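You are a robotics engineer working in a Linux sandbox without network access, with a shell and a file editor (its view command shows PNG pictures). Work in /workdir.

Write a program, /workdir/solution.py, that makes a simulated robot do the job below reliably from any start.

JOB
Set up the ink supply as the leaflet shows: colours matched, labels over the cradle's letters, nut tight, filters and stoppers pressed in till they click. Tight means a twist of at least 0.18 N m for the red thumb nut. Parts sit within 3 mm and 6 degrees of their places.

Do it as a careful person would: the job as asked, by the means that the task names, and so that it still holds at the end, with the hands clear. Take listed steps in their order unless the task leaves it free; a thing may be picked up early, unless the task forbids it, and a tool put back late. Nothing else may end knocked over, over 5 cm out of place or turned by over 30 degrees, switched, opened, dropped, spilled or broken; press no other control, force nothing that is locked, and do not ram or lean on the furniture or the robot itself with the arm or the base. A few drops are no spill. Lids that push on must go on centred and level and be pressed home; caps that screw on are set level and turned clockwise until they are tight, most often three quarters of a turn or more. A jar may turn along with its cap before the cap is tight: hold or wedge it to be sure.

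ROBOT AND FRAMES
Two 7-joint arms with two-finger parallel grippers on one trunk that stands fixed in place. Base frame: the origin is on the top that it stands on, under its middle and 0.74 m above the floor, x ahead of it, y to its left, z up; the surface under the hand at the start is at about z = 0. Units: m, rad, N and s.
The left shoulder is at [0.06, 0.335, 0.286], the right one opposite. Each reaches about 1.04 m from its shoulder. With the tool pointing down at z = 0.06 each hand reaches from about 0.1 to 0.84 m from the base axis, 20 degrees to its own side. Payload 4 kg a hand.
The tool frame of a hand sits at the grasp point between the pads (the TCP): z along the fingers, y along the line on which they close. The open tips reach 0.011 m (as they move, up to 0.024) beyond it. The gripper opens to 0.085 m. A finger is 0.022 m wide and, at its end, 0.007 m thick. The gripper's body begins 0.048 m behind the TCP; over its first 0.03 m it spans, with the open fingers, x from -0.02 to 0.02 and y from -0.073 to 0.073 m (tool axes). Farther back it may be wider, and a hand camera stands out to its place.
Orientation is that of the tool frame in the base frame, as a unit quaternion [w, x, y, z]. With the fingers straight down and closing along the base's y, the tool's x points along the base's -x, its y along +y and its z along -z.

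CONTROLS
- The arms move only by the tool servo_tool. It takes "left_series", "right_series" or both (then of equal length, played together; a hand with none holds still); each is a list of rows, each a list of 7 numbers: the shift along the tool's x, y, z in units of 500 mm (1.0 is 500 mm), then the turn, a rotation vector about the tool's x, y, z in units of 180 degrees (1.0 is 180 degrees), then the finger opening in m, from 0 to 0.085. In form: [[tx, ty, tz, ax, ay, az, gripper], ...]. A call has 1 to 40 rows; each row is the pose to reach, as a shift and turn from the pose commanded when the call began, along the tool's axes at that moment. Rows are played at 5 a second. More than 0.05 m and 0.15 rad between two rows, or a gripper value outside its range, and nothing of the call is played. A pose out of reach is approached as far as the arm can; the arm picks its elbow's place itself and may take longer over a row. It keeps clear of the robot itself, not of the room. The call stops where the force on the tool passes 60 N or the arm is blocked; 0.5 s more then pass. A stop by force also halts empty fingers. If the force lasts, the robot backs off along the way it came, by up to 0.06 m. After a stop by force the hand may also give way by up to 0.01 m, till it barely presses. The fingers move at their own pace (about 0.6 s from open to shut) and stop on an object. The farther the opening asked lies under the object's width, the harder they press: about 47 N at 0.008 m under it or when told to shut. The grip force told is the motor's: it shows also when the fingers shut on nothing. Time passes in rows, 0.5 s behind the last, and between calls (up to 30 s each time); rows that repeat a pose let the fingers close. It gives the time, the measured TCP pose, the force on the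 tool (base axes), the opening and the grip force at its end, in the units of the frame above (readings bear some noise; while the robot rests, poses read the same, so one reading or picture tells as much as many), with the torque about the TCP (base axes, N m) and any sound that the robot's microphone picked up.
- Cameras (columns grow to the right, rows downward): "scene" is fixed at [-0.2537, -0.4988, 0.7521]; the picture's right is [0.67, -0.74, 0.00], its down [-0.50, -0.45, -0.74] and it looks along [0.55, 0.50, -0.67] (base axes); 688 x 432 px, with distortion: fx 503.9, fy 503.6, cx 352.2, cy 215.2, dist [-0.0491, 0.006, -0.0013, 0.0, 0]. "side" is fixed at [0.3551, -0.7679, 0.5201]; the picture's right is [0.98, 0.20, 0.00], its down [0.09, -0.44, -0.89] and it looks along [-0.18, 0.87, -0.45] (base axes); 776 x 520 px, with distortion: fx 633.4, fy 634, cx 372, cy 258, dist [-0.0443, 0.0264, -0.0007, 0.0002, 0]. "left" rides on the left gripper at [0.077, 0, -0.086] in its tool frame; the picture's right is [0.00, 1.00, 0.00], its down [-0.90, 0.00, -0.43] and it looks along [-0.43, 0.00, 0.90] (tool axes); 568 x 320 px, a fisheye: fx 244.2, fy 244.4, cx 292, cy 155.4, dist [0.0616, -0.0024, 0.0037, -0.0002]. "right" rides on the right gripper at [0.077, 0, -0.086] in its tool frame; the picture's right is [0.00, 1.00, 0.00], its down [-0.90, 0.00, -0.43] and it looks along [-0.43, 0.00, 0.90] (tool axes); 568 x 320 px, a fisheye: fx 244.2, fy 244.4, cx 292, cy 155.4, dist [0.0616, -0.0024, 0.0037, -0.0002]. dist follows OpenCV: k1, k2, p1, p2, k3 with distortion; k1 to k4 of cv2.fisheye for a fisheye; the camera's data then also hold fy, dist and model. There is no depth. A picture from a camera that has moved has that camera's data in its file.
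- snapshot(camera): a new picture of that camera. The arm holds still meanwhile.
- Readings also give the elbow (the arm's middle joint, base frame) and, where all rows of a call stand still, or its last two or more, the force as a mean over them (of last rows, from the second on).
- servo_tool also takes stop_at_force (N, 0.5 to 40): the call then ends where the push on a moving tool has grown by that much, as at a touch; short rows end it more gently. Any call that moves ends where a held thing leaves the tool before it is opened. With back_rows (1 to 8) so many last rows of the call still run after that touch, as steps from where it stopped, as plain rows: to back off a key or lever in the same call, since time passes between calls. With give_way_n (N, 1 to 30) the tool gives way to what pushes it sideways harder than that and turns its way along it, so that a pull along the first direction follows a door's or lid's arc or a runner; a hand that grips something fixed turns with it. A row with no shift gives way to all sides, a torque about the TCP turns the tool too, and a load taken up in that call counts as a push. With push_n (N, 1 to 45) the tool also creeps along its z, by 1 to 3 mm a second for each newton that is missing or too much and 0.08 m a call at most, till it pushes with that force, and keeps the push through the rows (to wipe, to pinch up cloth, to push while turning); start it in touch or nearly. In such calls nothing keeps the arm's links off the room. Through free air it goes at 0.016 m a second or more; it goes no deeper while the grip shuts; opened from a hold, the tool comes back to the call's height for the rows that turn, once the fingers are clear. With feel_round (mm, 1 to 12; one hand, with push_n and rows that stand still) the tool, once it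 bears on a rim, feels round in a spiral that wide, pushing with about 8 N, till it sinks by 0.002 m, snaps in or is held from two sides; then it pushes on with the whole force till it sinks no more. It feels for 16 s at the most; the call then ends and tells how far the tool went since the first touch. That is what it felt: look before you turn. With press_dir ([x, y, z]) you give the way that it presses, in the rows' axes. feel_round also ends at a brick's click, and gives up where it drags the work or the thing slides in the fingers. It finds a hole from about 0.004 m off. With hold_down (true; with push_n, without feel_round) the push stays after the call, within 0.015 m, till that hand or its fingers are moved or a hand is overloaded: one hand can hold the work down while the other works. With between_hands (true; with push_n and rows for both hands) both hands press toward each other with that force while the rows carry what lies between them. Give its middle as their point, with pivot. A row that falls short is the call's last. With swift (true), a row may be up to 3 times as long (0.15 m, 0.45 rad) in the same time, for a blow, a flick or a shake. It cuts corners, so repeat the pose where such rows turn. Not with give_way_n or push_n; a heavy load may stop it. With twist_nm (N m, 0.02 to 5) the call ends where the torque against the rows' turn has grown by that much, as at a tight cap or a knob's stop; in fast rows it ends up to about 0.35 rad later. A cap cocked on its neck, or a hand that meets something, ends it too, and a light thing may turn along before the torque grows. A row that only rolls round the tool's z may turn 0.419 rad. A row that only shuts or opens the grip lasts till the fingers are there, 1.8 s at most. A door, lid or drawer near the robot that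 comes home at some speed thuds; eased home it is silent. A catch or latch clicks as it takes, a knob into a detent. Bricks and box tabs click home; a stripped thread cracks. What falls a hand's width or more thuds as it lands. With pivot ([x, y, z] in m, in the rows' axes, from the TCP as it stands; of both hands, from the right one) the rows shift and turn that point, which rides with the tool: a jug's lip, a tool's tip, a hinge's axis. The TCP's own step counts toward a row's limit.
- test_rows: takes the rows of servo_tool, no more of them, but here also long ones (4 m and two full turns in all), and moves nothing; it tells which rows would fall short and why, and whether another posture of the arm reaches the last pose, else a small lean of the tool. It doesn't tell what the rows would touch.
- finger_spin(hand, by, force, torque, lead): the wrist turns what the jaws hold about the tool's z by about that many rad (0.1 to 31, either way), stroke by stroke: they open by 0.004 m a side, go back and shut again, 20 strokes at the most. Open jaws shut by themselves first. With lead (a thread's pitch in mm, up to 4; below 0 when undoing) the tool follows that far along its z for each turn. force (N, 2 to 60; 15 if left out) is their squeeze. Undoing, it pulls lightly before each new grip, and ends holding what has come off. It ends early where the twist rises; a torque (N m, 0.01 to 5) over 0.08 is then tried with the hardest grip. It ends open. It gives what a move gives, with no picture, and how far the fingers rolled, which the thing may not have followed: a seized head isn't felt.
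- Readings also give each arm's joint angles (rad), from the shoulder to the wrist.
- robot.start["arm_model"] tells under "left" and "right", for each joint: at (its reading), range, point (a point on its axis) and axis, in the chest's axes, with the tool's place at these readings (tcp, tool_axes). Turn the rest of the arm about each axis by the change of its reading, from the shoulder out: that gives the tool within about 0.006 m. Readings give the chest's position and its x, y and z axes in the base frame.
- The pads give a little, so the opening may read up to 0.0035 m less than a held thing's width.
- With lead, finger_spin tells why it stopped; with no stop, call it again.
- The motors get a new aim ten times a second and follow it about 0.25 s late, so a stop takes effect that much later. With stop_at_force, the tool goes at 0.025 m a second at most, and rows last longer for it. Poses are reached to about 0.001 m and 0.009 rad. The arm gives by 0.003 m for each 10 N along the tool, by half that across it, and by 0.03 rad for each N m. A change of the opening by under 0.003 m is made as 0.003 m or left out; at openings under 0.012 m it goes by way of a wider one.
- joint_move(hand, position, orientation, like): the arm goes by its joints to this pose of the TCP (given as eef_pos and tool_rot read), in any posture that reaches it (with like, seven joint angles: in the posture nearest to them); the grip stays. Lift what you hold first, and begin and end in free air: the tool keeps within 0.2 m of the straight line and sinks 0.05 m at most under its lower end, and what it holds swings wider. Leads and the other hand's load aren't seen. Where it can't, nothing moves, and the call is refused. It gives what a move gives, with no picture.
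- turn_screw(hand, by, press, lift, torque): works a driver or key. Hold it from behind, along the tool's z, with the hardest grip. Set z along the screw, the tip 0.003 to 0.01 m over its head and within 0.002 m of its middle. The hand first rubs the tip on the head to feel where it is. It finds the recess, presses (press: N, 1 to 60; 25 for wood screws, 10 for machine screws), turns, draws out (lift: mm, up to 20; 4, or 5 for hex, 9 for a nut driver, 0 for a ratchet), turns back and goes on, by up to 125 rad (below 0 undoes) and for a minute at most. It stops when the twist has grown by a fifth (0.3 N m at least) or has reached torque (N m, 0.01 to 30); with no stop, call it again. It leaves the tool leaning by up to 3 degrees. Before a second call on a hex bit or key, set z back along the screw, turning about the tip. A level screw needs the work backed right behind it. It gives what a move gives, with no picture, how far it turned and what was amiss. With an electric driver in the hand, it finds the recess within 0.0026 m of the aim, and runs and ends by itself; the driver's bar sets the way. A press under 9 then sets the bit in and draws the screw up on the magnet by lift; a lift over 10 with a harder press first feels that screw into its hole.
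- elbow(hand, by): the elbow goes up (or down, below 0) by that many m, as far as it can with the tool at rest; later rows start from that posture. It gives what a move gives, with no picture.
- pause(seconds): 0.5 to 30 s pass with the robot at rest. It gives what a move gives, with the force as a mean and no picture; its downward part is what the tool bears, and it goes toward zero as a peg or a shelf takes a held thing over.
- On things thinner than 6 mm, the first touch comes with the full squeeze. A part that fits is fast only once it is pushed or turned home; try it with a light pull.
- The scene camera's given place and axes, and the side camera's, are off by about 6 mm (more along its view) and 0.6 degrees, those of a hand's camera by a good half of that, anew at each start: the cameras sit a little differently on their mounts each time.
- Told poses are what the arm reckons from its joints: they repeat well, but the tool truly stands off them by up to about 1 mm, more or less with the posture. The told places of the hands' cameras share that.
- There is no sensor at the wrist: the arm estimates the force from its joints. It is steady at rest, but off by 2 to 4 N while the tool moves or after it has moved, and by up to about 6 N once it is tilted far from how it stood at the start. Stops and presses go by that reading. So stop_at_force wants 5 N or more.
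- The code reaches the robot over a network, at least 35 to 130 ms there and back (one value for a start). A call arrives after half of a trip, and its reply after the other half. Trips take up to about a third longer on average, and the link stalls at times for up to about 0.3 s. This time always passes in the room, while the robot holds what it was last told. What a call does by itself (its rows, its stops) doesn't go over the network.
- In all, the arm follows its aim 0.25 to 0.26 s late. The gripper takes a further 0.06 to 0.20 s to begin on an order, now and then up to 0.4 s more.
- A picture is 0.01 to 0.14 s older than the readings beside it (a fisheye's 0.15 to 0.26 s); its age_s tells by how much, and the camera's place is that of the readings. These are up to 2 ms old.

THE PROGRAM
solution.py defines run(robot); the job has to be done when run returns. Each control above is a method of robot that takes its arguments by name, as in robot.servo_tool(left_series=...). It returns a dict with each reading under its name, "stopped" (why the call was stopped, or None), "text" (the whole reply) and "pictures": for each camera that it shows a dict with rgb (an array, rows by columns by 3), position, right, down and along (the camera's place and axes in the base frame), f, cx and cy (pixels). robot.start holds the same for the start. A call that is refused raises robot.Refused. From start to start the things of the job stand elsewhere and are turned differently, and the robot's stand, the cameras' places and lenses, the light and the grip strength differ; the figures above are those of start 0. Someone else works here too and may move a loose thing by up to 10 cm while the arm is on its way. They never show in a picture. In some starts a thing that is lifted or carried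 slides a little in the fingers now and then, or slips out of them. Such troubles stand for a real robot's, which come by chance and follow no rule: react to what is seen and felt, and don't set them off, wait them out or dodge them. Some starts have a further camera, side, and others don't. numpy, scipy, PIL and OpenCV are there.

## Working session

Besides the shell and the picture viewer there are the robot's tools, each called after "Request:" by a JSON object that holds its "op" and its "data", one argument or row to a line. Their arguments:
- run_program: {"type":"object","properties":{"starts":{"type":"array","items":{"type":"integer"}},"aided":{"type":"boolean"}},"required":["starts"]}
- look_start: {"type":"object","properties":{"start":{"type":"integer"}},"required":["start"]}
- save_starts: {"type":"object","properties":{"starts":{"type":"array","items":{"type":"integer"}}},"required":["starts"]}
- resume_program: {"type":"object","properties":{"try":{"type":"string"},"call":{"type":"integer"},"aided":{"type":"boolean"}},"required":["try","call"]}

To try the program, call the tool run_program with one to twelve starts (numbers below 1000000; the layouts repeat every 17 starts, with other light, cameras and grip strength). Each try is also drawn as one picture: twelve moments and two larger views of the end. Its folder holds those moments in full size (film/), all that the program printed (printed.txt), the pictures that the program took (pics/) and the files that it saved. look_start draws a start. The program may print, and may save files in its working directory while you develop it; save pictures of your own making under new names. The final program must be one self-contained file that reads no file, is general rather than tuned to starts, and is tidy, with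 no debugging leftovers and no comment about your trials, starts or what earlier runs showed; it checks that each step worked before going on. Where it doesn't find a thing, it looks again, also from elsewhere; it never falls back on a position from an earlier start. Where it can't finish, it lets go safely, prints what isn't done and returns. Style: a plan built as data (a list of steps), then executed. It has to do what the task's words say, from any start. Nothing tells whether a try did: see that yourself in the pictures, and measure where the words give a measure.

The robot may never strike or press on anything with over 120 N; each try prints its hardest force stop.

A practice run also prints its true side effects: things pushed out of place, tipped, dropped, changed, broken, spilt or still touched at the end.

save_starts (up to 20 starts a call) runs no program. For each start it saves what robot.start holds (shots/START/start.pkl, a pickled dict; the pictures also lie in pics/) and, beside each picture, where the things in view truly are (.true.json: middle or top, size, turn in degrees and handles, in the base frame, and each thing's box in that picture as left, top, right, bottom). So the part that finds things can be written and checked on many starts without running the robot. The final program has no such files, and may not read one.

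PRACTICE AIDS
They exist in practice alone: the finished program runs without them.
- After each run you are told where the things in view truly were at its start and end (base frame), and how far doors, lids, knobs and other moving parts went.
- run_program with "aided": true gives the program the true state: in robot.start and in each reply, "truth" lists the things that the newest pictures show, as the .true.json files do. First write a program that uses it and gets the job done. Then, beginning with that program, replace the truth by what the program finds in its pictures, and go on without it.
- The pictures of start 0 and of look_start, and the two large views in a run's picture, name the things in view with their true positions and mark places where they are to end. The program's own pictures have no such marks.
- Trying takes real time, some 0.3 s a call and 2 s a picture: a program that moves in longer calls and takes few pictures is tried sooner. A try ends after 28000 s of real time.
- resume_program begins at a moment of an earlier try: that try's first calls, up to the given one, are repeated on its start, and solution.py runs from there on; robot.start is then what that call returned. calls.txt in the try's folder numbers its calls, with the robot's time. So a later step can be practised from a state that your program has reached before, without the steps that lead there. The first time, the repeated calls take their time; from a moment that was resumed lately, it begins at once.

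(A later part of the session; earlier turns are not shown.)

View /workdir/tmp/m.png

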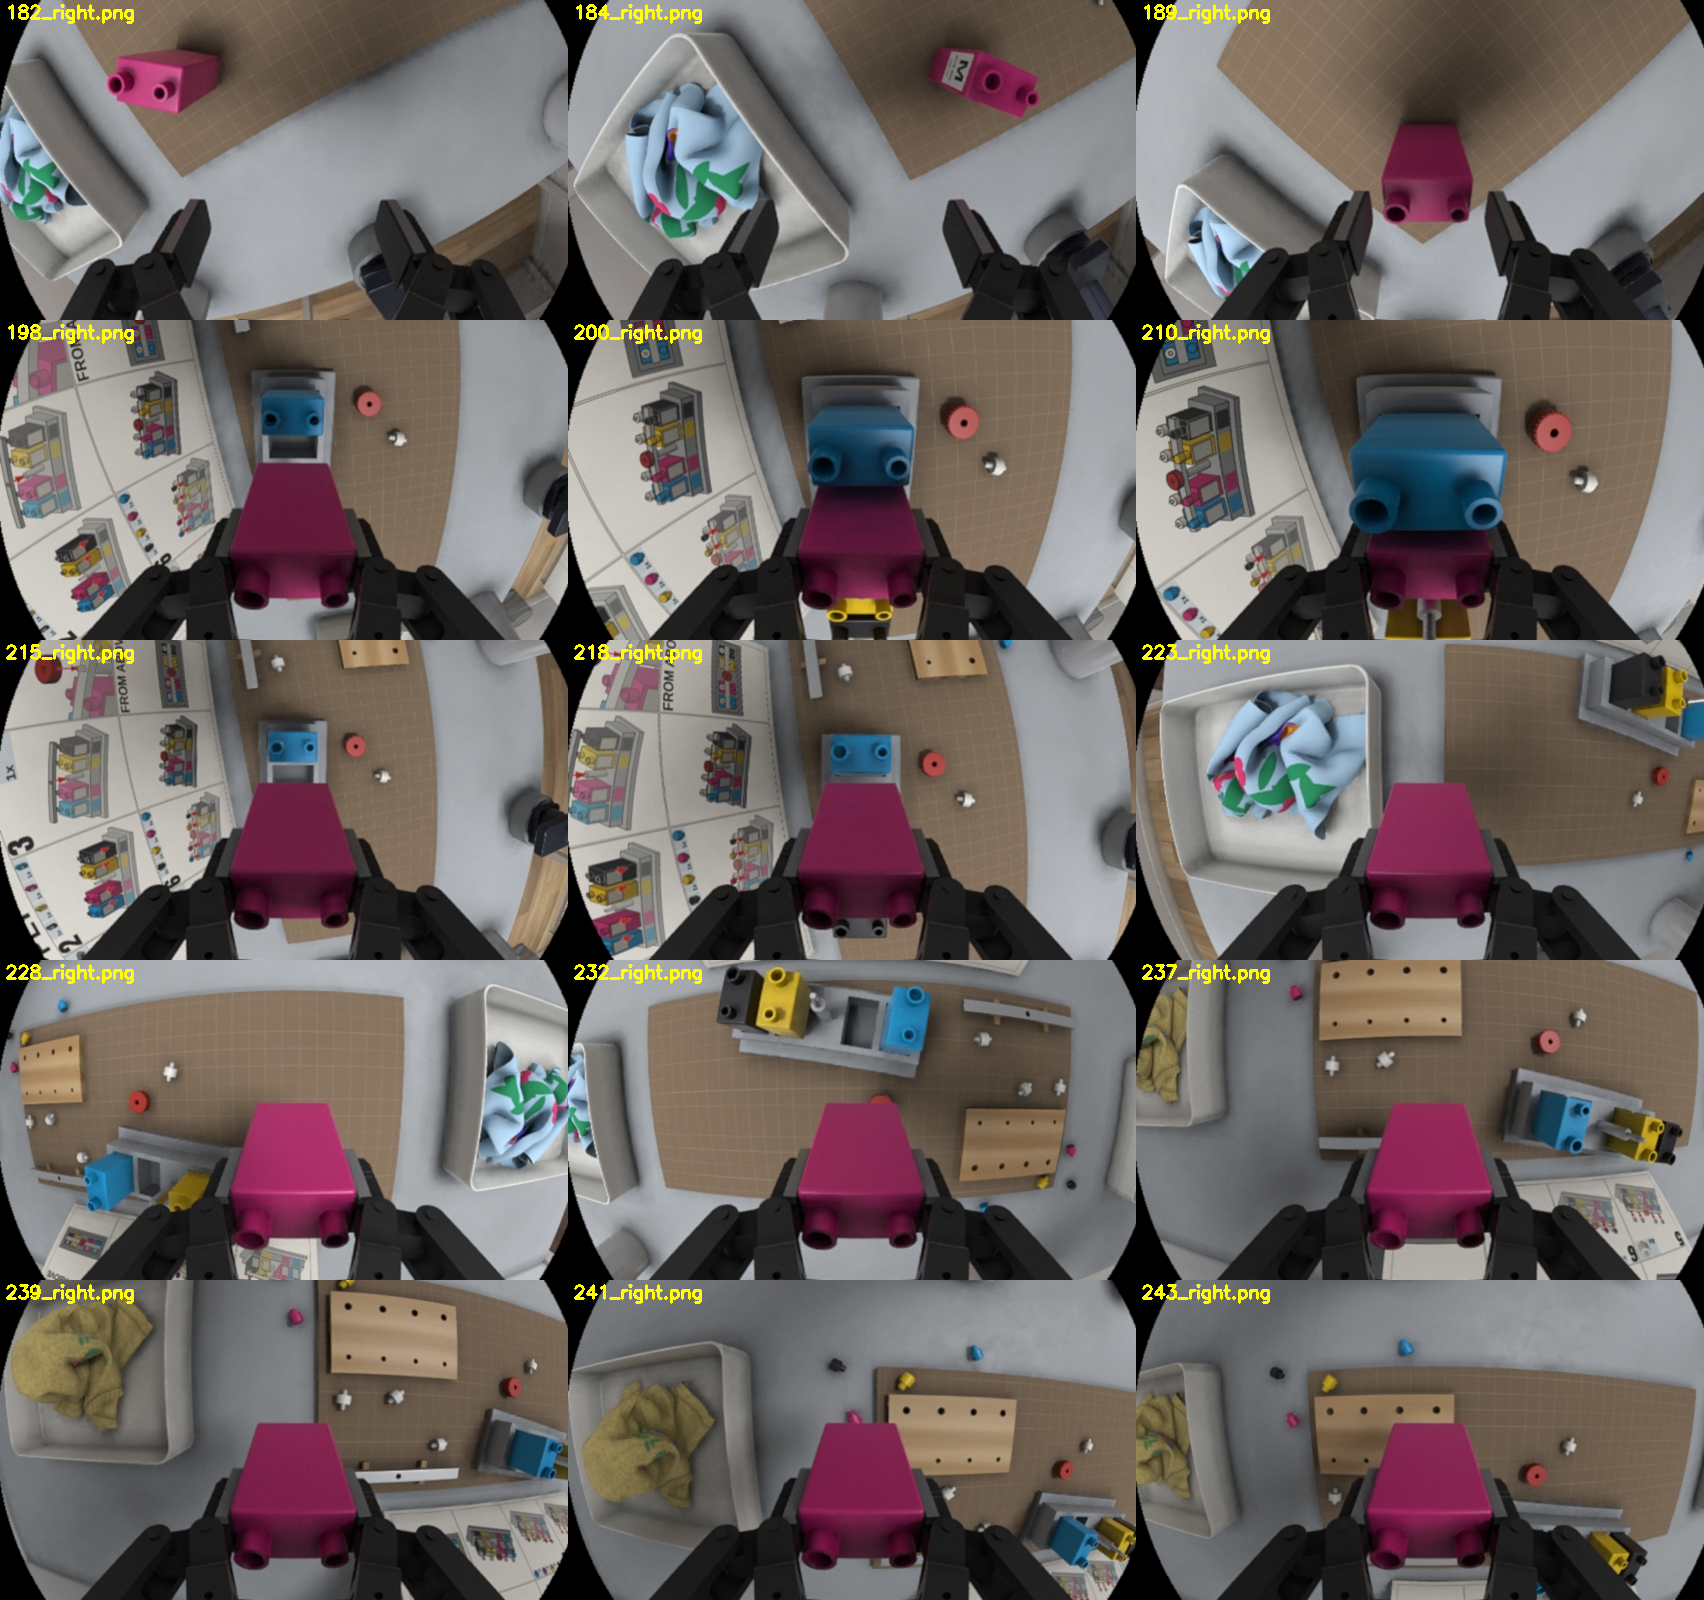

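```bash
cd /workdir && cat src/c_vision.py
```

```text
# ---------------------------------------------------------------- seeing

class Lens:
    """What is learnt about one hand camera: how it sits on its mount, and its colour cast."""

    def __init__(self):
        self.error = np.zeros(6)
        self.gains = None

    @property
    def correction(self):
        return Pose(turn(self.error[3:]), self.error[:3])


class View:
    """One picture of a hand camera."""

    def __init__(self, picture, lens, opening):
        self.lens, self.likenesses = lens, {}
        axes = np.array([picture["right"], picture["down"], picture["along"]]).T
        self.told = Pose(Rotation.from_matrix(axes).as_matrix(), picture["position"])
        self.tool = self.told @ CAMERA_MOUNT.inv()
        self.focal = np.array([picture["f"], picture["fy"]])
        self.centre = np.array([picture["cx"], picture["cy"]])
        self.bend = np.r_[np.asarray(picture["dist"])[3::-1], 1]
        pads, links = finger_solids(opening)
        self.fingers = (pads.grown(0.8 * MM) + (links + PALM).grown(2.5 * MM)).placed(self.tool)
        self.smooth = cv2.GaussianBlur(np.asarray(picture["rgb"], np.float32), (0, 0), 0.7)
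        rough = np.linalg.norm(self.smooth[:, 1:] - self.smooth[:, :-1], axis=2)
        self.grain = float(np.median(rough[:, 100:-100]))
        lit = cv2.blur(self.smooth.max(2), (5, 5)) > 12
        rows, columns = np.indices(lit.shape)
        radius = np.hypot(columns - self.centre[0], rows - self.centre[1])
        self.inside = radius < np.percentile(radius[lit], 99.9) - 8

    @property
    def camera(self):
        return self.told @ self.lens.correction

    def project(self, points):
        c = self.camera.inv()(points)
        r = np.hypot(c[..., 0], c[..., 1]) + 1e-12
        theta = np.minimum(np.arctan2(r, c[..., 2]), 1.6)
        scale = theta * np.polyval(self.bend, theta ** 2) / r
        return c[..., :2] * scale[..., None] * self.focal + self.centre

    def slopes(self, points, normals):
        """Pixels that each point moves along its normal for a metre along each base axis."""
        uv = self.project(points)
        return np.stack([((self.project(points + 1e-5 * a) - uv) * normals).sum(-1) / 1e-5 for a in (X, Y, Z)], -1)

    def pixel_size(self, point):
        return np.linalg.norm(point - self.camera.p) / self.focal[0]

    def sample(self, image, uv):
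        uv = np.asarray(uv, np.float32).reshape(-1, np.shape(uv)[-2], 2)
        return cv2.remap(image.astype(np.float32, copy=False), uv[..., 0], uv[..., 1], cv2.INTER_LINEAR)

    def sees(self, points, screens=None):
        uv = self.project(points)
        size = np.array(self.inside.shape[::-1])
        pixel = np.clip(uv, 0, size - 1).astype(int)
        framed = ((uv > 4) & (uv < size - 5)).all(-1) & self.inside[pixel[:, 1], pixel[:, 0]]
        solids = self.fingers if screens is None else self.fingers + screens
        return framed & ~solids.hide(self.camera.p, points)

    def shadow(self, solids):
        """The pixels that the solids cover."""
        mask, camera = np.zeros(self.inside.shape, np.uint8), self.camera
        for points in solids.skins(0.02, faces=False):
            rays = unit((points - camera.p) @ camera.R)
            rays = rays[rays[:, 2] > 0.05]
            if len(rays) > 2:
                corners = rays[cv2.convexHull(np.float32(rays[:, :2] / rays[:, 2:]), returnPoints=False)[:, 0]]
                outline = np.linspace(corners, np.roll(corners, -1, 0), 8, axis=1).reshape(-1, 3)
                cv2.fillPoly(mask, [np.round(self.project(camera(outline))).astype(np.int32)], 1)
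        return mask > 0

    @cached_property
    def clear(self):
        return self.inside & ~self.shadow(self.fingers)

    @property
    def balanced(self):
        """Colours with the cast taken out, judged by the grey things that fill most of a wide view."""
        if self.lens.gains is None:
            pixels = self.smooth[self.clear]
            pixels = pixels[pixels.mean(1) > np.median(pixels.mean(1))]
            cast = np.median(pixels / pixels.mean(1, keepdims=True), axis=0)
            self.lens.gains = (1 / cast).astype(np.float32)
        return self.smooth * self.lens.gains

    def likeness(self, colour, size=0.0):
        """For each pixel, from 0 to 1, how much it looks like a thing of this colour and at most this size."""
        key = colour if colour in HUES else (colour, size)
        if key not in self.likenesses:
            self.likenesses[key] = np.round(255.0 * self._likeness(colour, size)).astype(np.uint8)
        return self.likenesses[key] / np.float32(255)

    def _likeness(self, colour, size):
        balanced = self.balanced
        hue, vivid, bright = cv2.split(cv2.cvtColor(balanced, cv2.COLOR_RGB2HSV))
        if colour in HUES:
            middle, spread, low, high = HUES[colour]
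            return (np.abs((hue - middle + 180) % 360 - 180) < spread) & (vivid > low) & (vivid <= high) & (bright > 28)
        kernel = np.ones((int(size * self.focal[0] / max(self.told.p[2] - 0.02, 0.08)) | 1,) * 2, np.uint8)
        lighter = cv2.morphologyEx(np.log(balanced[..., 2] + 8), cv2.MORPH_TOPHAT, kernel)
        white = np.clip((lighter - 0.15) / 0.3, 0, 1) * np.clip((0.32 - vivid) / 0.12, 0, 1)
        if colour == "white":
            return white
        if colour == "cream":       # a little warmer than the greys, far less so than the board
            red, green, blue = cv2.split(np.log(cv2.GaussianBlur(balanced, (0, 0), 0.6) + 2))
            warmth, tint = red - blue, 2 * green - red - blue
            pale = np.clip((0.26 - warmth) / 0.08, 0, 1) * np.clip((0.14 - np.abs(tint - 0.02)) / 0.05, 0, 1)
            warm = np.clip((warmth - 0.025) / 0.025, 0, 1) * (bright > 45)
            return np.maximum(cv2.morphologyEx(warm * pale, cv2.MORPH_OPEN, np.ones((3, 3))), warm * white)
        darker = cv2.morphologyEx(np.log(bright + 8), cv2.MORPH_BLACKHAT, kernel)
        black = np.clip((darker - 0.2 - 0.7 * vivid) / 0.3, 0, 1) * np.clip((0.47 - vivid) / 0.12, 0, 1)
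        return np.maximum(black, 0.3 * white)       # black shines

    def plan_view(self, image, z, xs, ys, veil=False):
        """The image laid flat on the level z, rows along x and columns along y; and where that is valid."""
        uv = self.project(np.stack(np.meshgrid(xs, ys, [z], indexing="ij"), -1)[:, :, 0])
        return self.sample(image, uv), self.sample(self.clear & ~np.asarray(veil), uv) > 0.99


# hue and its spread in degrees, least and most saturation
HUES = {"cyan": (197, 16, 0.42, 1), "magenta": (332, 20, 0.33, 1), "yellow": (52, 10, 0.55, 1),
        "red": (2, 12, 0.48, 1), "brown": (27, 16, 0.2, 0.62)}


def find_edges(view, shape, pose, screens, reach):
    """For each visible edge point of the shape, the nearest colour step across it in the picture."""
    eye = pose.inv()(view.camera.p)
    points, tangents = shape.edges(eye)
    own = shape.core.hide(eye, points + unit(eye - points) * 0.3 * MM)
    keep = ~own & view.sees(pose(points), screens)
    points, tangents = pose(points[keep]), tangents[keep] @ pose.R.T
    if not len(points):
        return points, np.zeros((0, 2)), np.zeros(0), np.zeros(0)
    uv = view.project(points)
    along = unit(view.project(points + 1e-4 * tangents) - uv)
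    normals = along[:, ::-1] * [-1, 1]
    steps = np.arange(-reach - 1, reach + 1.01, 0.5)
    line = uv[:, None] + steps[:, None] * normals[:, None]
    profile = sum(view.sample(view.smooth, line + k * along[:, None]) for k in (-0.9, 0, 0.9)) / 3
    rise, steps = np.linalg.norm(profile[:, 2:] - profile[:, :-2], axis=2), steps[1:-1]
    left, here, right = rise[:, :-2], rise[:, 1:-1], rise[:, 2:]
    merit = np.sqrt(here) * np.exp(-(steps[1:-1] / reach) ** 2) * ((here >= left) & (here >= right))
    best = np.arange(len(uv)), merit.argmax(1)
    bend = np.minimum(left[best] - 2 * here[best] + right[best], -1e-6)
    offsets = steps[1:-1][best[1]] + np.clip(0.25 * (left[best] - right[best]) / bend, -0.5, 0.5)
    strength = np.clip((here[best] - 1.5 * view.grain - 0.5) / (8 + 2 * view.grain), 0, 1) * (merit[best] > 0)
    return points, normals, offsets, strength


@dataclass
class Fit:
    pose: Pose
    support: float      # share of the visible edges that the pictures bear out
    count: int          # how many edge points were visible


def strongest(fits):
    return max(fits, key=lambda fit: fit.support)


def freedom(shift, tilt, axes=np.eye(3)):
    """How firmly a fit is tied to its first guess: leeway in mm and degrees along the given axes."""
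    leeway = np.r_[np.broadcast_to(shift, 3) * MM, np.broadcast_to(tilt, 3) * DEG]
    frame = np.kron(np.eye(2), axes)
    return frame @ np.diag(leeway ** -2.0) @ frame.T


def robust_step(rows, offsets, strength, scale, stiffness, drift):
    """Least squares with outliers played down, and a spring back to the first guess."""
    step = np.zeros(rows.shape[1])
    for width in (2 * scale, scale, scale, scale):
        weight = strength / (1 + ((offsets - rows @ step) / width) ** 2) ** 2 / 0.6 ** 2
        weighted = rows.T * weight
        step = np.linalg.solve(weighted @ rows + stiffness, weighted @ offsets - stiffness @ drift)
    return step


def refine(shape, guess, views, stiffness, screens=None, reaches=(5, 3.5, 2.5, 2, 2), start=None):
    """Move the shape until its edges lie on those in the pictures, which may show it a little large or small."""
    pose, stiffness = start or guess, block_diag(stiffness, (0.06 * MM) ** -2)
    for reach in reaches:
        rows, offsets, strengths = [], [], []
        for view in views:
            points, normals, offset, strength = find_edges(view, shape, pose, screens, reach)
            slope = view.slopes(points, normals)
            rows.append(np.c_[slope, np.cross(points - pose.p, slope), (unit(points - pose.p) * slope).sum(1)])
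            offsets.append(offset)
            strengths.append(strength)
        rows, offsets, strengths = map(np.concatenate, (rows, offsets, strengths))
        drift = np.r_[pose.p - guess.p, rotvec(pose.R @ guess.R.T), 0]
        step = robust_step(rows, offsets, strengths, 0.35 * reach, stiffness, drift)
        pose = pose.shifted(step[:3]).turned(step[3:6])
    borne_out = np.sqrt(strengths) * np.exp(-((offsets - rows @ step) / 0.8) ** 2)
    return Fit(pose, float(borne_out.sum() / (len(offsets) + 5)), len(offsets))


def refine_round(spread, rings, shape, guess, *how):
    """The fit from the guess; while it is weak, a clearly better one from rings of starts round it takes its place."""
    fit = refine(shape, guess, *how)
    for ring in range(1, rings + 1):
        if fit.support < 0.62 and fit.count > 60:
            others = [refine(shape, guess.shifted(ring * spread * spin(X)), *how) for spin in spins(6 * ring)]
            best = strongest(others)
            fit = best if best.support > 1.15 * fit.support else fit
    return fit


def calibrate(lens, views, things):
    """Find how the camera sits on its mount from views of things that stand still on the table.

    `things` lists (shape, pose, screens); the improved poses are returned.  The unknowns are the
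    mount's error, each thing's shift and turn, and the arm's own small error in each view."""
    stiffness = block_diag(freedom(3, 0.4), *[freedom((30, 30, 0.3), (0.03, 0.03, 5))] * len(things),
                           *[freedom(0.5, 0.07)] * len(views))
    state = np.r_[lens.error, np.zeros(len(stiffness) - 6)].reshape(-1, 6)
    rounds = [(3, 2, 12), (2, 2, 12), (2, 2, 5), (1, 2, 3), (0, 5, 2), (0, 3, 1), (0, 2, 0.7), (0, 2, 0.7)]
    for rings, reach, scale in rounds:
        rows, offsets, strengths = [], [], []
        for (k, (shape, pose, screens)), (v, view) in itertools.product(enumerate(things, 1), enumerate(views, 1)):
            lens.error = state[0] + state[-v]
            seen = pose = pose.shifted(state[k, :3]).turned(state[k, 3:])
            if rings:       # at first the views disagree widely, so each has to find the thing by itself
                seen = refine_round(6 * MM, rings, shape, pose, [view], freedom(8, (0.5, 0.5, 3)), screens,
                                    (8, 6, 4, 3, 2)).pose
            points, normals, offset, strength = find_edges(view, shape, seen, screens, reach)
            slope = view.slopes(points, normals)
            offset = offset + (slope * (points - (pose @ seen.inv())(points))).sum(1)
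            row = np.zeros((len(points), *state.shape))
            row[:, 0] = row[:, -v] = -np.c_[slope @ view.told.R, np.cross(points - view.camera.p, slope) @ view.told.R]
            row[:, k] = np.c_[slope, np.cross(points - pose.p, slope)]
            rows.append(row.reshape(len(points), state.size))
            offsets.append(offset)
            strengths.append(strength)
        step = robust_step(*map(np.concatenate, (rows, offsets, strengths)), scale, stiffness, state.ravel())
        state = state + step.reshape(-1, 6)
    lens.error = state[0]
    return [pose.shifted(s[:3]).turned(s[3:]) for (_, pose, _), s in zip(things, state[1:])]


def in_front(view, screens, point):
    """The pixels that are hidden by what stands nearer to the camera than the point."""
    eye = view.camera.p
    return view.shadow(screens.near(eye, np.linalg.norm(point - eye)).grown(1.5 * MM)) | ~view.clear


def silhouettes(shape, attitudes, point, slack, floors, evidence):
    """Poses near the point and on one of the floors, best first, whose silhouettes cover the most evidence.

    `evidence` pairs each view with an image that is above zero on the thing and below zero beside it."""
    skins = [skin[ConvexHull(skin).vertices] for skin in shape.solids.skins(1, faces=False)]
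    points, cuts = np.concatenate(skins), np.cumsum([len(skin) for skin in skins])[:-1]
    radius = np.linalg.norm(points, axis=1).max()
    step, turned = min(radius / 10, 0.003), points @ attitudes.transpose(0, 2, 1)
    across = np.arange(-slack, slack, step)
    shifts = np.stack(np.meshgrid(across, across, floors), -1).reshape(-1, 3)
    origins = np.c_[np.tile(point[:2], (len(turned), 1)), -turned[..., 2].min(1)]
    scores = np.zeros((len(turned), len(shifts)), np.float32)
    for view, image in evidence:
        size, centre = view.pixel_size(point), view.project(point)
        zoom = min(1.0, 22 * size / radius)
        half, leeway = int(1.3 * radius / size * zoom) + 1, int((1.5 * slack + 0.5 * radius) / size * zoom) + 1
        window = np.c_[zoom * np.eye(2), half + leeway - zoom * centre]
        patch = cv2.warpAffine(cv2.GaussianBlur(image, (0, 0), 0.4 / zoom), window, (2 * (half + leeway) + 1,) * 2)
        moved = view.project(shifts + point - shifts.mean(0)) - centre
        for score, corners, origin in zip(scores, turned, origins + shifts.mean(0)):
            middle, stencil = view.project(origin), np.zeros((2 * half + 1,) * 2, np.uint8)
            outline = np.round(16 * ((view.project(corners + origin) - middle) * zoom + half)).astype(np.int32)
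            for piece in np.split(outline, cuts):
                cv2.fillConvexPoly(stencil, cv2.convexHull(piece), 1, shift=4)
            match = cv2.matchTemplate(patch, stencil.astype(np.float32), cv2.TM_CCORR) * (size / zoom) ** 2
            score += view.sample(match, ((moved + middle - centre) * zoom + leeway).reshape(len(across), -1, 2)).ravel()
    return [Pose(attitudes[k], origins[k] + shifts[scores[k].argmax()]) for k in np.argsort(-scores.max(1))]


def coverage(shape, pose, evidence):
    """How well the silhouette parts the thing's colour from its surroundings: 1 at best, 0 by chance."""
    inner, outer = [], []
    for view, image in evidence:
        covered, ringed = (view.shadow(shape.solids.grown(by).placed(pose)) for by in (-0.3 * MM, 3.5 * MM))
        inner.append(image[covered & (image != 0)])
        outer.append(image[ringed & ~covered & (image != 0)])
    inner, outer = np.concatenate(inner), np.concatenate(outer)
    return float(inner.mean() - outer.mean()) if len(inner) > 10 and len(outer) > 10 else 0.0


def find_board(views):
    """The kit board: a brown oblong of known size with no brown round it."""
    cell = 0.005
    xs, ys = np.arange(-0.1, 0.9, cell), np.arange(-1.1, 1.1, cell)
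    flat = [view.plan_view(view.likeness("brown"), BOARD_TOP, xs, ys) for view in views]
    seen = sum(valid.astype(np.float32) for _, valid in flat)
    brown = (sum(image * valid for image, valid in flat) / np.maximum(seen, 1) - 0.35) * (seen > 0)
    inner, outer = (cv2.boxFilter(brown.astype(np.float32), -1, (int(0.62 / cell) + k, int(0.28 / cell) + k),
                                  normalize=False) for k in (0, 16))
    merit = 3 * inner - 2 * outer
    i, j = np.unravel_index(merit.argmax(), merit.shape)
    guesses = [upright((xs[i] + dx, ys[j] + dy, 0)) for dx, dy in itertools.product((0, 0.01, -0.01), repeat=2)]
    stiffness = freedom((20, 20, 0.1), (0.02, 0.02, 1))
    fit = strongest(refine(BOARD, guess, views, stiffness, TRUNK, (8, 6, 4, 3, 2, 2)) for guess in guesses)
    return fit if inner[i, j] > 0.15 * 0.62 * 0.28 / cell ** 2 and fit.support > 0.2 else None


def cradle_guesses(views, board):
    """Poses at which the empty cradle's top, light with four dark slots, matches the views."""
    cell = 0.002
    xs, ys = board.p[0] + np.arange(-0.32, 0.32, cell), board.p[1] + np.arange(-0.45, 0.45, cell)
    flat = [view.plan_view(np.log(view.balanced.min(2) + 10), BOARD_TOP + CRADLE_TOP * MM, xs, ys) for view in views]
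    grid = np.stack(np.meshgrid(*[np.arange(-54, 55) * cell / MM] * 2, indexing="ij"), -1)
    found = []
    for yaw in np.arange(0, 180, 4) * DEG:
        x, y = np.abs(np.moveaxis(grid @ turn(Z * yaw)[:2, :2], -1, 0))
        slots = (y < 24.7) & (np.minimum(np.abs(x - SLOT_X["yellow"]), np.abs(x - SLOT_X["black"])) < 15.7)
        top = (x < 98.5) & (y < 31.15) & ~slots
        rim = (x < 104) & (y < 36) & ~top & ~slots
        pattern = (top / top.sum() - 0.7 * slots / slots.sum() - 0.3 * rim / rim.sum()).astype(np.float32)
        merit = np.max([cv2.filter2D(image, -1, pattern)
                        - 5 * cv2.filter2D((~valid).astype(np.float32), -1, np.abs(pattern))
                        for image, valid in flat], 0)
        i, j = np.unravel_index(merit.argmax(), merit.shape)
        found.append((merit[i, j], upright((xs[i], ys[j], BOARD_TOP), yaw)))
    return [pose for _, pose in sorted(found, key=lambda item: -item[0])[:5]]


def letter_votes(cradle, views):
    """How much of the cradle's cyan, magenta and yellow squares shows where this pose has them."""
    votes = 0.0
    for view, colour in itertools.product(views, ("cyan", "magenta", "yellow")):
        square = [(SLOT_X[colour] + x, -31.3, z) for x in (-11, -6, 0, 6, 11) for z in (19, 24, 30, 36, 40)]
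        points = cradle(np.array(square) * MM)
        facing = -unit(view.camera.p - points[12]) @ cradle.R[:, 1] > 0.15
        votes += facing * (view.sample(view.likeness(colour), view.project(points))[0] * view.sees(points)).mean()
    return votes


def label_votes(tank, views, screens):
    """Above zero where the pictures show the label on the side where this pose has it, or none on the other."""
    votes = 0.0
    for view, side in itertools.product(views, (-1, 1)):
        label, plain = (tank(np.array([(x, 24.1 * side, z) for x in (-9.5, 9.5) for z in zs]) * MM)
                        for zs in ((0, 8, 16, 24, 32), (-7, -8, -11, -14)))
        facing = side * unit(view.camera.p - label[2]) @ tank.R[:, 1]
        seen = [view.sample(view.balanced, view.project(p))[0].min(1)[view.sees(p, screens)] for p in (label, plain)]
        if facing > 0.1 and min(map(len, seen)) >= 3:
            paler = np.log((np.median(seen[0]) + 8) / (np.median(seen[1]) + 8))
            votes -= side * min(3 * facing, 1) * np.clip((paler - 0.4) / 0.3, -1, 1)
    return votes


BOARD, CRADLE = board_shape(), cradle_shape()
```

```bash
cd /workdir && cat src/f_pilot.py; cat dev/rv.py; cat dev/build.py
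```

```text
# ---------------------------------------------------------------- moving about

CRUISE = 0.165      # the hand and its load cross the table no lower than this
# Directions in which the camera of an upright hand sees past the fingers.
SIGHTS = unit([(0.1, -0.5, -1), (0.1, 0.5, -1), (0, 0, -1), (0.62, 0, -1), (0.45, -0.45, -1), (0.45, 0.45, -1)])


def hand_body(opening, load=None, hold=None):
    hand = finger_body(int(round(opening / MM))) + WRIST_BODY
    return hand if load is None else hand + shape_body(load.kind.shape).placed(hold)


def raised(pose, hand, extra=0.0):
    """The pose lifted straight up to where the hand may cross the table."""
    return pose.shifted(Z * (max(CRUISE - pose(hand.points)[:, 2].min(), 0) + extra))


def eye_pose(target, distance, heading, pitch, aside):
    """The tool pose whose camera looks at the target, pitched from straight down toward the heading.

    The target shows `aside` rad from the picture's middle, away from the fingers."""
    sight = turn(Z * heading) @ turn(-pitch * Y)
    lean = np.arcsin(-CAMERA_MOUNT.R[0, 2]) - aside
    R = sight @ turn(lean * Y) @ DOWN
    return Pose(R, target + distance * sight[:, 2] - R @ CAMERA_MOUNT.p)


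class Pilot:
    """Takes the hands from place to place, one at a time, clear of everything known."""

    def __init__(self, robot, bench):
        self.link, self.bench = Link(robot), bench
        self.arms = [Arm(self.link, hand) for hand in HANDS]
        self.crew = list(self.arms)     # the arms that can reach the work
        self.active = None
        self.snags = []                 # (arm, pose) of aims that were not reached

    @property
    def carrier(self):
        """The arm that holds a part, if any."""
        return next((arm for arm in self.arms if arm.load), None)

    def other(self, arm):
        return self.arms[arm is self.arms[0]]

    def park_pose(self, arm):
        side = np.sign(arm.chain.shoulder[1])
        return Pose(turn(-Z * side * 2.6) @ DOWN, (0.2, side * 0.72, 0.3))

    def snags_at(self, arm, pose):
        return sum(other is arm and np.less(pose.gap(snag), (0.03, 0.15)).all() for other, snag in self.snags)

    def ease(self, arm, pose, hand, before):
        """How awkward it is to come down on this pose from the joint angles `before`, and the angles there."""
        q, strain = arm.chain.postures(pose)
        costs = strain + 0.15 * np.abs(q - before).max(1, initial=0) + 2 * self.snags_at(arm, pose)
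        for k in np.argsort(costs)[:3]:
            if arm.chain.follow(q[k], pose, raised(pose, hand)) is not None:
                return costs[k], q[k]
        return np.inf, before

    def engage(self, arm):
        """Put the other arm aside before this one works."""
        if self.active is not arm:
            self.park(self.other(arm))
            self.active = arm

    def park(self, arm):
        if arm.pose.gap(self.park_pose(arm))[0] > 0.02:
            self._travel(arm, self.park_pose(arm))

    def travel(self, arm, target, opening=None, onward=None):
        """Bring the tool to a pose in free air, in a posture from which it can go on to `onward`."""
        self.engage(arm)
        with self.noting_snag(arm, onward or target):
            self._travel(arm, target, opening, onward)

    @contextmanager
    def noting_snag(self, arm, pose):
        """Make the pose less welcome from now on if the work there goes wrong, other than by a dropped load."""
        try:
            yield
        except Trouble:
            if arm.holds or not arm.load:
                self.snags.append((arm, pose))
            raise

    def _travel(self, arm, target, opening=None, onward=None):
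        opening, other = arm.opening if opening is None else opening, self.other(arm)
        obstacles = self.bench.obstacles(arm.load, min(target.p, arm.pose.p, key=lambda p: p[2]))
        obstacles += body(other.chain.limbs(other.joints), 0.1)
        if not self._straight(arm, target, onward or target, arm.body(arm.width) + arm.body(opening), obstacles):
            start, route = self._route(arm, target, onward or target, arm.body(opening), obstacles)
            if start.gap(arm.pose)[0] > 0.004:
                self._expect(arm, arm.glide(start), start)
            if opening < arm.opening - 0.01:
                arm.grip(opening)
            for end, last in route:
                for pose, posture in arm.chain.stages(arm.joints, last) + [(end, last)]:
                    self._sweep(arm, pose, posture)
        self._expect(arm, arm.glide(target, opening, rest=3), target)

    def _sweep(self, arm, pose, posture):
        """A move by the joints, made in halves if it is refused as a whole."""
        try:
            reply = arm.sweep(pose, posture)
        except Trouble:
            if np.abs(posture - arm.joints).max() < 0.3:
                raise
            middle = (posture + arm.joints) / 2
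            self._sweep(arm, arm.chain.place(middle)[2], middle)
            return self._sweep(arm, pose, posture)
        self._expect(arm, reply, pose)

    @staticmethod
    def _expect(arm, reply, pose):
        distance, turning = arm.pose.gap(pose)
        if reply["stopped"] or distance > 0.008 or turning > 0.06:
            raise Trouble(f"the {arm.hand} hand fell short of its aim ({reply['stopped'] or 'out of reach'})")
        if arm.load:
            arm.check_hold()

    def _straight(self, arm, target, onward, hand, obstacles):
        """Whether a short straight move will do."""
        if np.greater(arm.pose.gap(target), (0.35, 1.1)).any():
            return False
        q = arm.chain.follow(arm.joints, arm.pose, target)
        if q is None or arm.chain.follow(q, target, onward) is None:
            return False
        return self._glide_is_clear(arm.pose, target, hand, obstacles)

    @staticmethod
    def _glide_is_clear(a, b, hand, obstacles):
        shares = np.linspace(0, 1, 3 + int(np.dot(a.gap(b), (1 / 0.015, 1 / 0.1))))
        gaps = [obstacles.gap(hand.placed(between(a, b, share))) for share in shares]
        return min(gaps) >= min(0.015, gaps[0] - 0.001, max(gaps[-1] - 0.001, 0))

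    def _route(self, arm, target, onward, hand, obstacles):
        """Where to rise to, and the moves by the joints that lead from there to above the target."""
        @lru_cache(None)
        def places_over(pose):
            """Straight up; or else, beside something tall, slanting away from it."""
            heights = [raised(pose, hand, extra) for extra in (0, 0.06, 0.14)]
            if obstacles.gap(hand.placed(heights[0])) < 0.015:
                slants = [heights[0].shifted(0.08 * spin(X)) for spin in spins(8)]
                slants = [high for high in slants if self._glide_is_clear(pose, high, hand, obstacles)]
                heights = sorted(slants, key=lambda high: -obstacles.gap(hand.placed(high)))[:3] + heights
            return heights + [between(pose, raised(pose, hand), 0.6), pose]

        def lifts(pose, q, origin):
            """The places over the pose that can be reached straight from the origin."""
            heights = places_over(pose)
            tops = [q if high.gap(origin)[0] < 0.004 else arm.chain.follow(q, origin, high) for high in heights]
            return [(rank, high, top) for rank, (high, top) in enumerate(zip(heights, tops)) if top is not None]

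        postures, strain = arm.chain.postures(onward)
        costs = strain + 0.15 * np.abs(postures - arm.joints).max(1, initial=0)
        ways = [(costs[k] + 0.2 * (rank + other_rank), start, first, end, last)
                for rank, start, first in lifts(arm.pose, arm.joints, arm.pose)
                for k in np.argsort(costs)[:9:2] for other_rank, end, last in lifts(target, postures[k], onward)]
        ways.sort(key=lambda way: way[0])
        for detour in (False, True):
            for _, start, first, end, last in ways[:12 if detour else 40]:
                for stops in self._waypoints(arm, first, last) if detour else [[]]:
                    route = stops + [(end, last)]
                    legs = zip([first] + [q for _, q in route], [q for _, q in route])
                    if all(self._sweep_is_clear(arm.chain, a, b, hand, obstacles) for a, b in legs):
                        return start, route
        raise Trouble(f"no clear way for the {arm.hand} arm")

    @staticmethod
    def _waypoints(arm, first, last):
        """Single stops high over the table, those on the shortest detours first."""
        side, stops = np.sign(arm.chain.shoulder[1]), []
        for y, spin in itertools.product((-0.1, 0.15, 0.4), spins(6)):
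            pose = Pose(spin.R @ DOWN, (0.33, side * y, 0.36))
            postures, strain = arm.chain.postures(pose)
            for q in postures[np.argsort(strain)[:1]]:
                stops.append((np.abs(q - first).max() + np.abs(q - last).max(), pose, q))
        return [[stop[1:]] for stop in sorted(stops, key=lambda stop: stop[0])[:6]]

    @staticmethod
    def _sweep_is_clear(chain, a, b, hand, obstacles):
        def room(joints, _, tool):
            forearm = obstacles.solids.distance(np.linspace(joints[3], joints[5], 5)).min() - LIMB_RADIUS
            return min(obstacles.gap(hand.placed(tool)), forearm)

        placed = [chain.place(q) for q in np.linspace(a, b, 3 + int(np.abs(b - a).max() / 0.08))]
        needed = np.clip(min(room(*placed[0]), room(*placed[-1])) - 0.003, 0.004, 0.025)
        return all(room(*place) >= needed for place in placed)

    def watch(self, target, distances, but=None, wish=lambda sights: 0):
        """Two pictures of a point from directions well apart, taken with the hand upright where that is easiest.

        `wish` gives a further cost for the directions of sight."""
        hand, obstacles, screens = hand_body(OPEN), self.bench.obstacles(), self.bench.screens(but)
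        options = []
        for arm, distance, spin in itertools.product(self.crew, distances, spins(12)):
            R, sights = spin.R @ DOWN, spin(SIGHTS)
            poses = [Pose(R, target - distance * sight - R @ CAMERA_MOUNT.p) for sight in sights]
            costs = [self.ease(arm, pose, hand, arm.joints)[0] + 3 * screens.hide(pose(CAMERA_MOUNT.p), [target])[0]
                     for pose in poses]
            for picks in map(list, itertools.combinations(range(len(poses)), 2)):
                narrow = max(1 - angle(*sights[picks]), 0)
                cost = max(costs[k] for k in picks) + 2.5 * narrow + wish(sights[picks]) + 15 * distance
                options.append((cost + 0.8 * (arm is not self.active), arm, [poses[k] for k in picks]))
        is_free = lru_cache(None)(lambda pose: obstacles.gap(hand.placed(pose)) > 0.02)
        for cost, arm, poses in sorted(options, key=lambda option: option[0]):
            if cost < np.inf and all(map(is_free, poses)):
                poses.sort(key=lambda pose: pose.gap(arm.pose)[0])
                return [self.look_from(arm, pose, poses[-1]) for pose in poses]
        views = []
        for heading in (0, 180, 120, 240, 60, 300):
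            ways = [(heading + aside, pitch) for pitch in (25, 45, 60) for aside in (0, 20, -20)]
            views += self.gaze(target, distances[1], ways, screens=screens) if len(views) < 3 else []
        if len(views) < 2:
            raise Trouble("no place from which to look")
        return views

    def gaze(self, target, distance, ways, arms=None, aside=0.18, screens=None):
        """A list with one picture centred on the target, by the easiest (heading, pitch); empty if none can be had."""
        arms = [self.carrier] if self.carrier else arms or self.crew
        obstacles, screens, options = self.bench.obstacles(), screens or Solids(), []
        for arm, (rank, (heading, pitch)) in itertools.product(arms, enumerate(ways)):
            hand, pose = arm.body(OPEN), eye_pose(target, distance, heading * DEG, pitch * DEG, aside)
            if obstacles.gap(hand.placed(pose)) > 0.012 and not screens.hide(pose(CAMERA_MOUNT.p), [target])[0]:
                cost = self.ease(arm, pose, hand, arm.joints)[0] + 0.5 * rank + 0.8 * (arm is not self.active)
                if cost < np.inf:
                    options.append((cost, arm, pose))
        for _, arm, pose in sorted(options, key=lambda option: option[0])[:3]:
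            with suppress(Trouble):
                return [self.look_from(arm, pose)]
        return []

    def look_from(self, arm, pose, onward=None):
        self.travel(arm, pose, None if arm.load else OPEN, onward)
        view = arm.look()
        if arm.load:
            view.fingers += arm.load.kind.shape.solids.grown(3 * MM).placed(arm.load_pose)
        return view
exec(open('/workdir/dev/load.py').read())
def state(path):
    s=pickle.load(open(path,'rb')); u=lambda x:None if x is None else Pose(*x)
    b=Bench(); b.board,b.cradle=u(s['board']),u(s['cradle'])
    for p,(P,f) in zip(b.parts,s['parts']): p.pose,p.fitted=u(P),f
    lens={}
    for h,a in zip(HANDS,s['arms']): lens[h]=Lens(); lens[h].error,lens[h].gains=a[0],a[1]
    return b,lens,s
def views(run,lens):
    V={}
    for p in pickle.load(open(f'/workdir/runs/{run}/log.pkl','rb')):
        v=View(p,lens[p['cam']],min(p['opening'],OPEN)); v.hand=p['cam']; v.n=p['n']; T=p['truth']; v.truth=T if isinstance(T,list) or T is None else T['things']; V[p['n']]=v
    return V
def true(v,name): return [t for t in v.truth if name in t['name']]
def save(im,name): cv2.imwrite('/workdir/tmp/'+name+'.png',im[...,::-1])
import json,re,os
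_views=views
def views(run,lens,upto=10**9):
    """from log.pkl, or else from the pics folder"""
    if os.path.exists(f'/workdir/runs/{run}/log.pkl'): return _views(run,lens)
    files=[f for f in sorted(glob.glob(f'/workdir/runs/{run}/pics/*.json'),key=lambda f:int(os.path.basename(f).split('_')[0])) if not os.path.basename(f).startswith('000') and 'true' not in f]
    V={}; w={'l':85.,'r':85.}; k=0
    for l in open(f'/workdir/runs/{run}/log.txt'):
        m=re.match(r'\[(\d+) \d+\] +(servo|joint|finge) ([lr]).* w ([0-9.]+)',l)
        if m: w[m[3]]=float(m[4])
        m=re.match(r'\[(\d+) \d+\] +snap (\w+)',l)
        if m and int(m[1])<=upto and k<len(files):
            assert m[2] in files[k],(l,files[k]); p=json.load(open(files[k])); p['rgb']=cv2.imread(files[k][:-4]+'png')[...,::-1]; k+=1
            v=View(p,lens[m[2]],min(w[m[2][0]]/1000,OPEN)); v.hand=m[2]; v.n=int(m[1]); v.truth=None; V[v.n]=v
    return V
def truth0(layout):
    out=[]
    for l in open('/workdir/truth_all.txt').read().split('-- ')[1:][layout].split('\n')[1:]:
        w=l.split()
        if w and 'box' not in l: out.append(dict(name=' '.join(w[:-5]),centre=np.array(w[-5:-2],float),yaw=float(w[-2]),tilt=float(w[-1])))
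    return out
import sys,glob
src=''.join(open(f).read() for f in sorted(glob.glob('/workdir/src/*.py')))
for t in sys.argv[1:]: src+='\n\n'+open(f'/workdir/dev/{t}.py').read()
open('/workdir/solution.py','w').write(src); compile(src,'solution.py','exec'); print(len(src.splitlines()),'lines')
```

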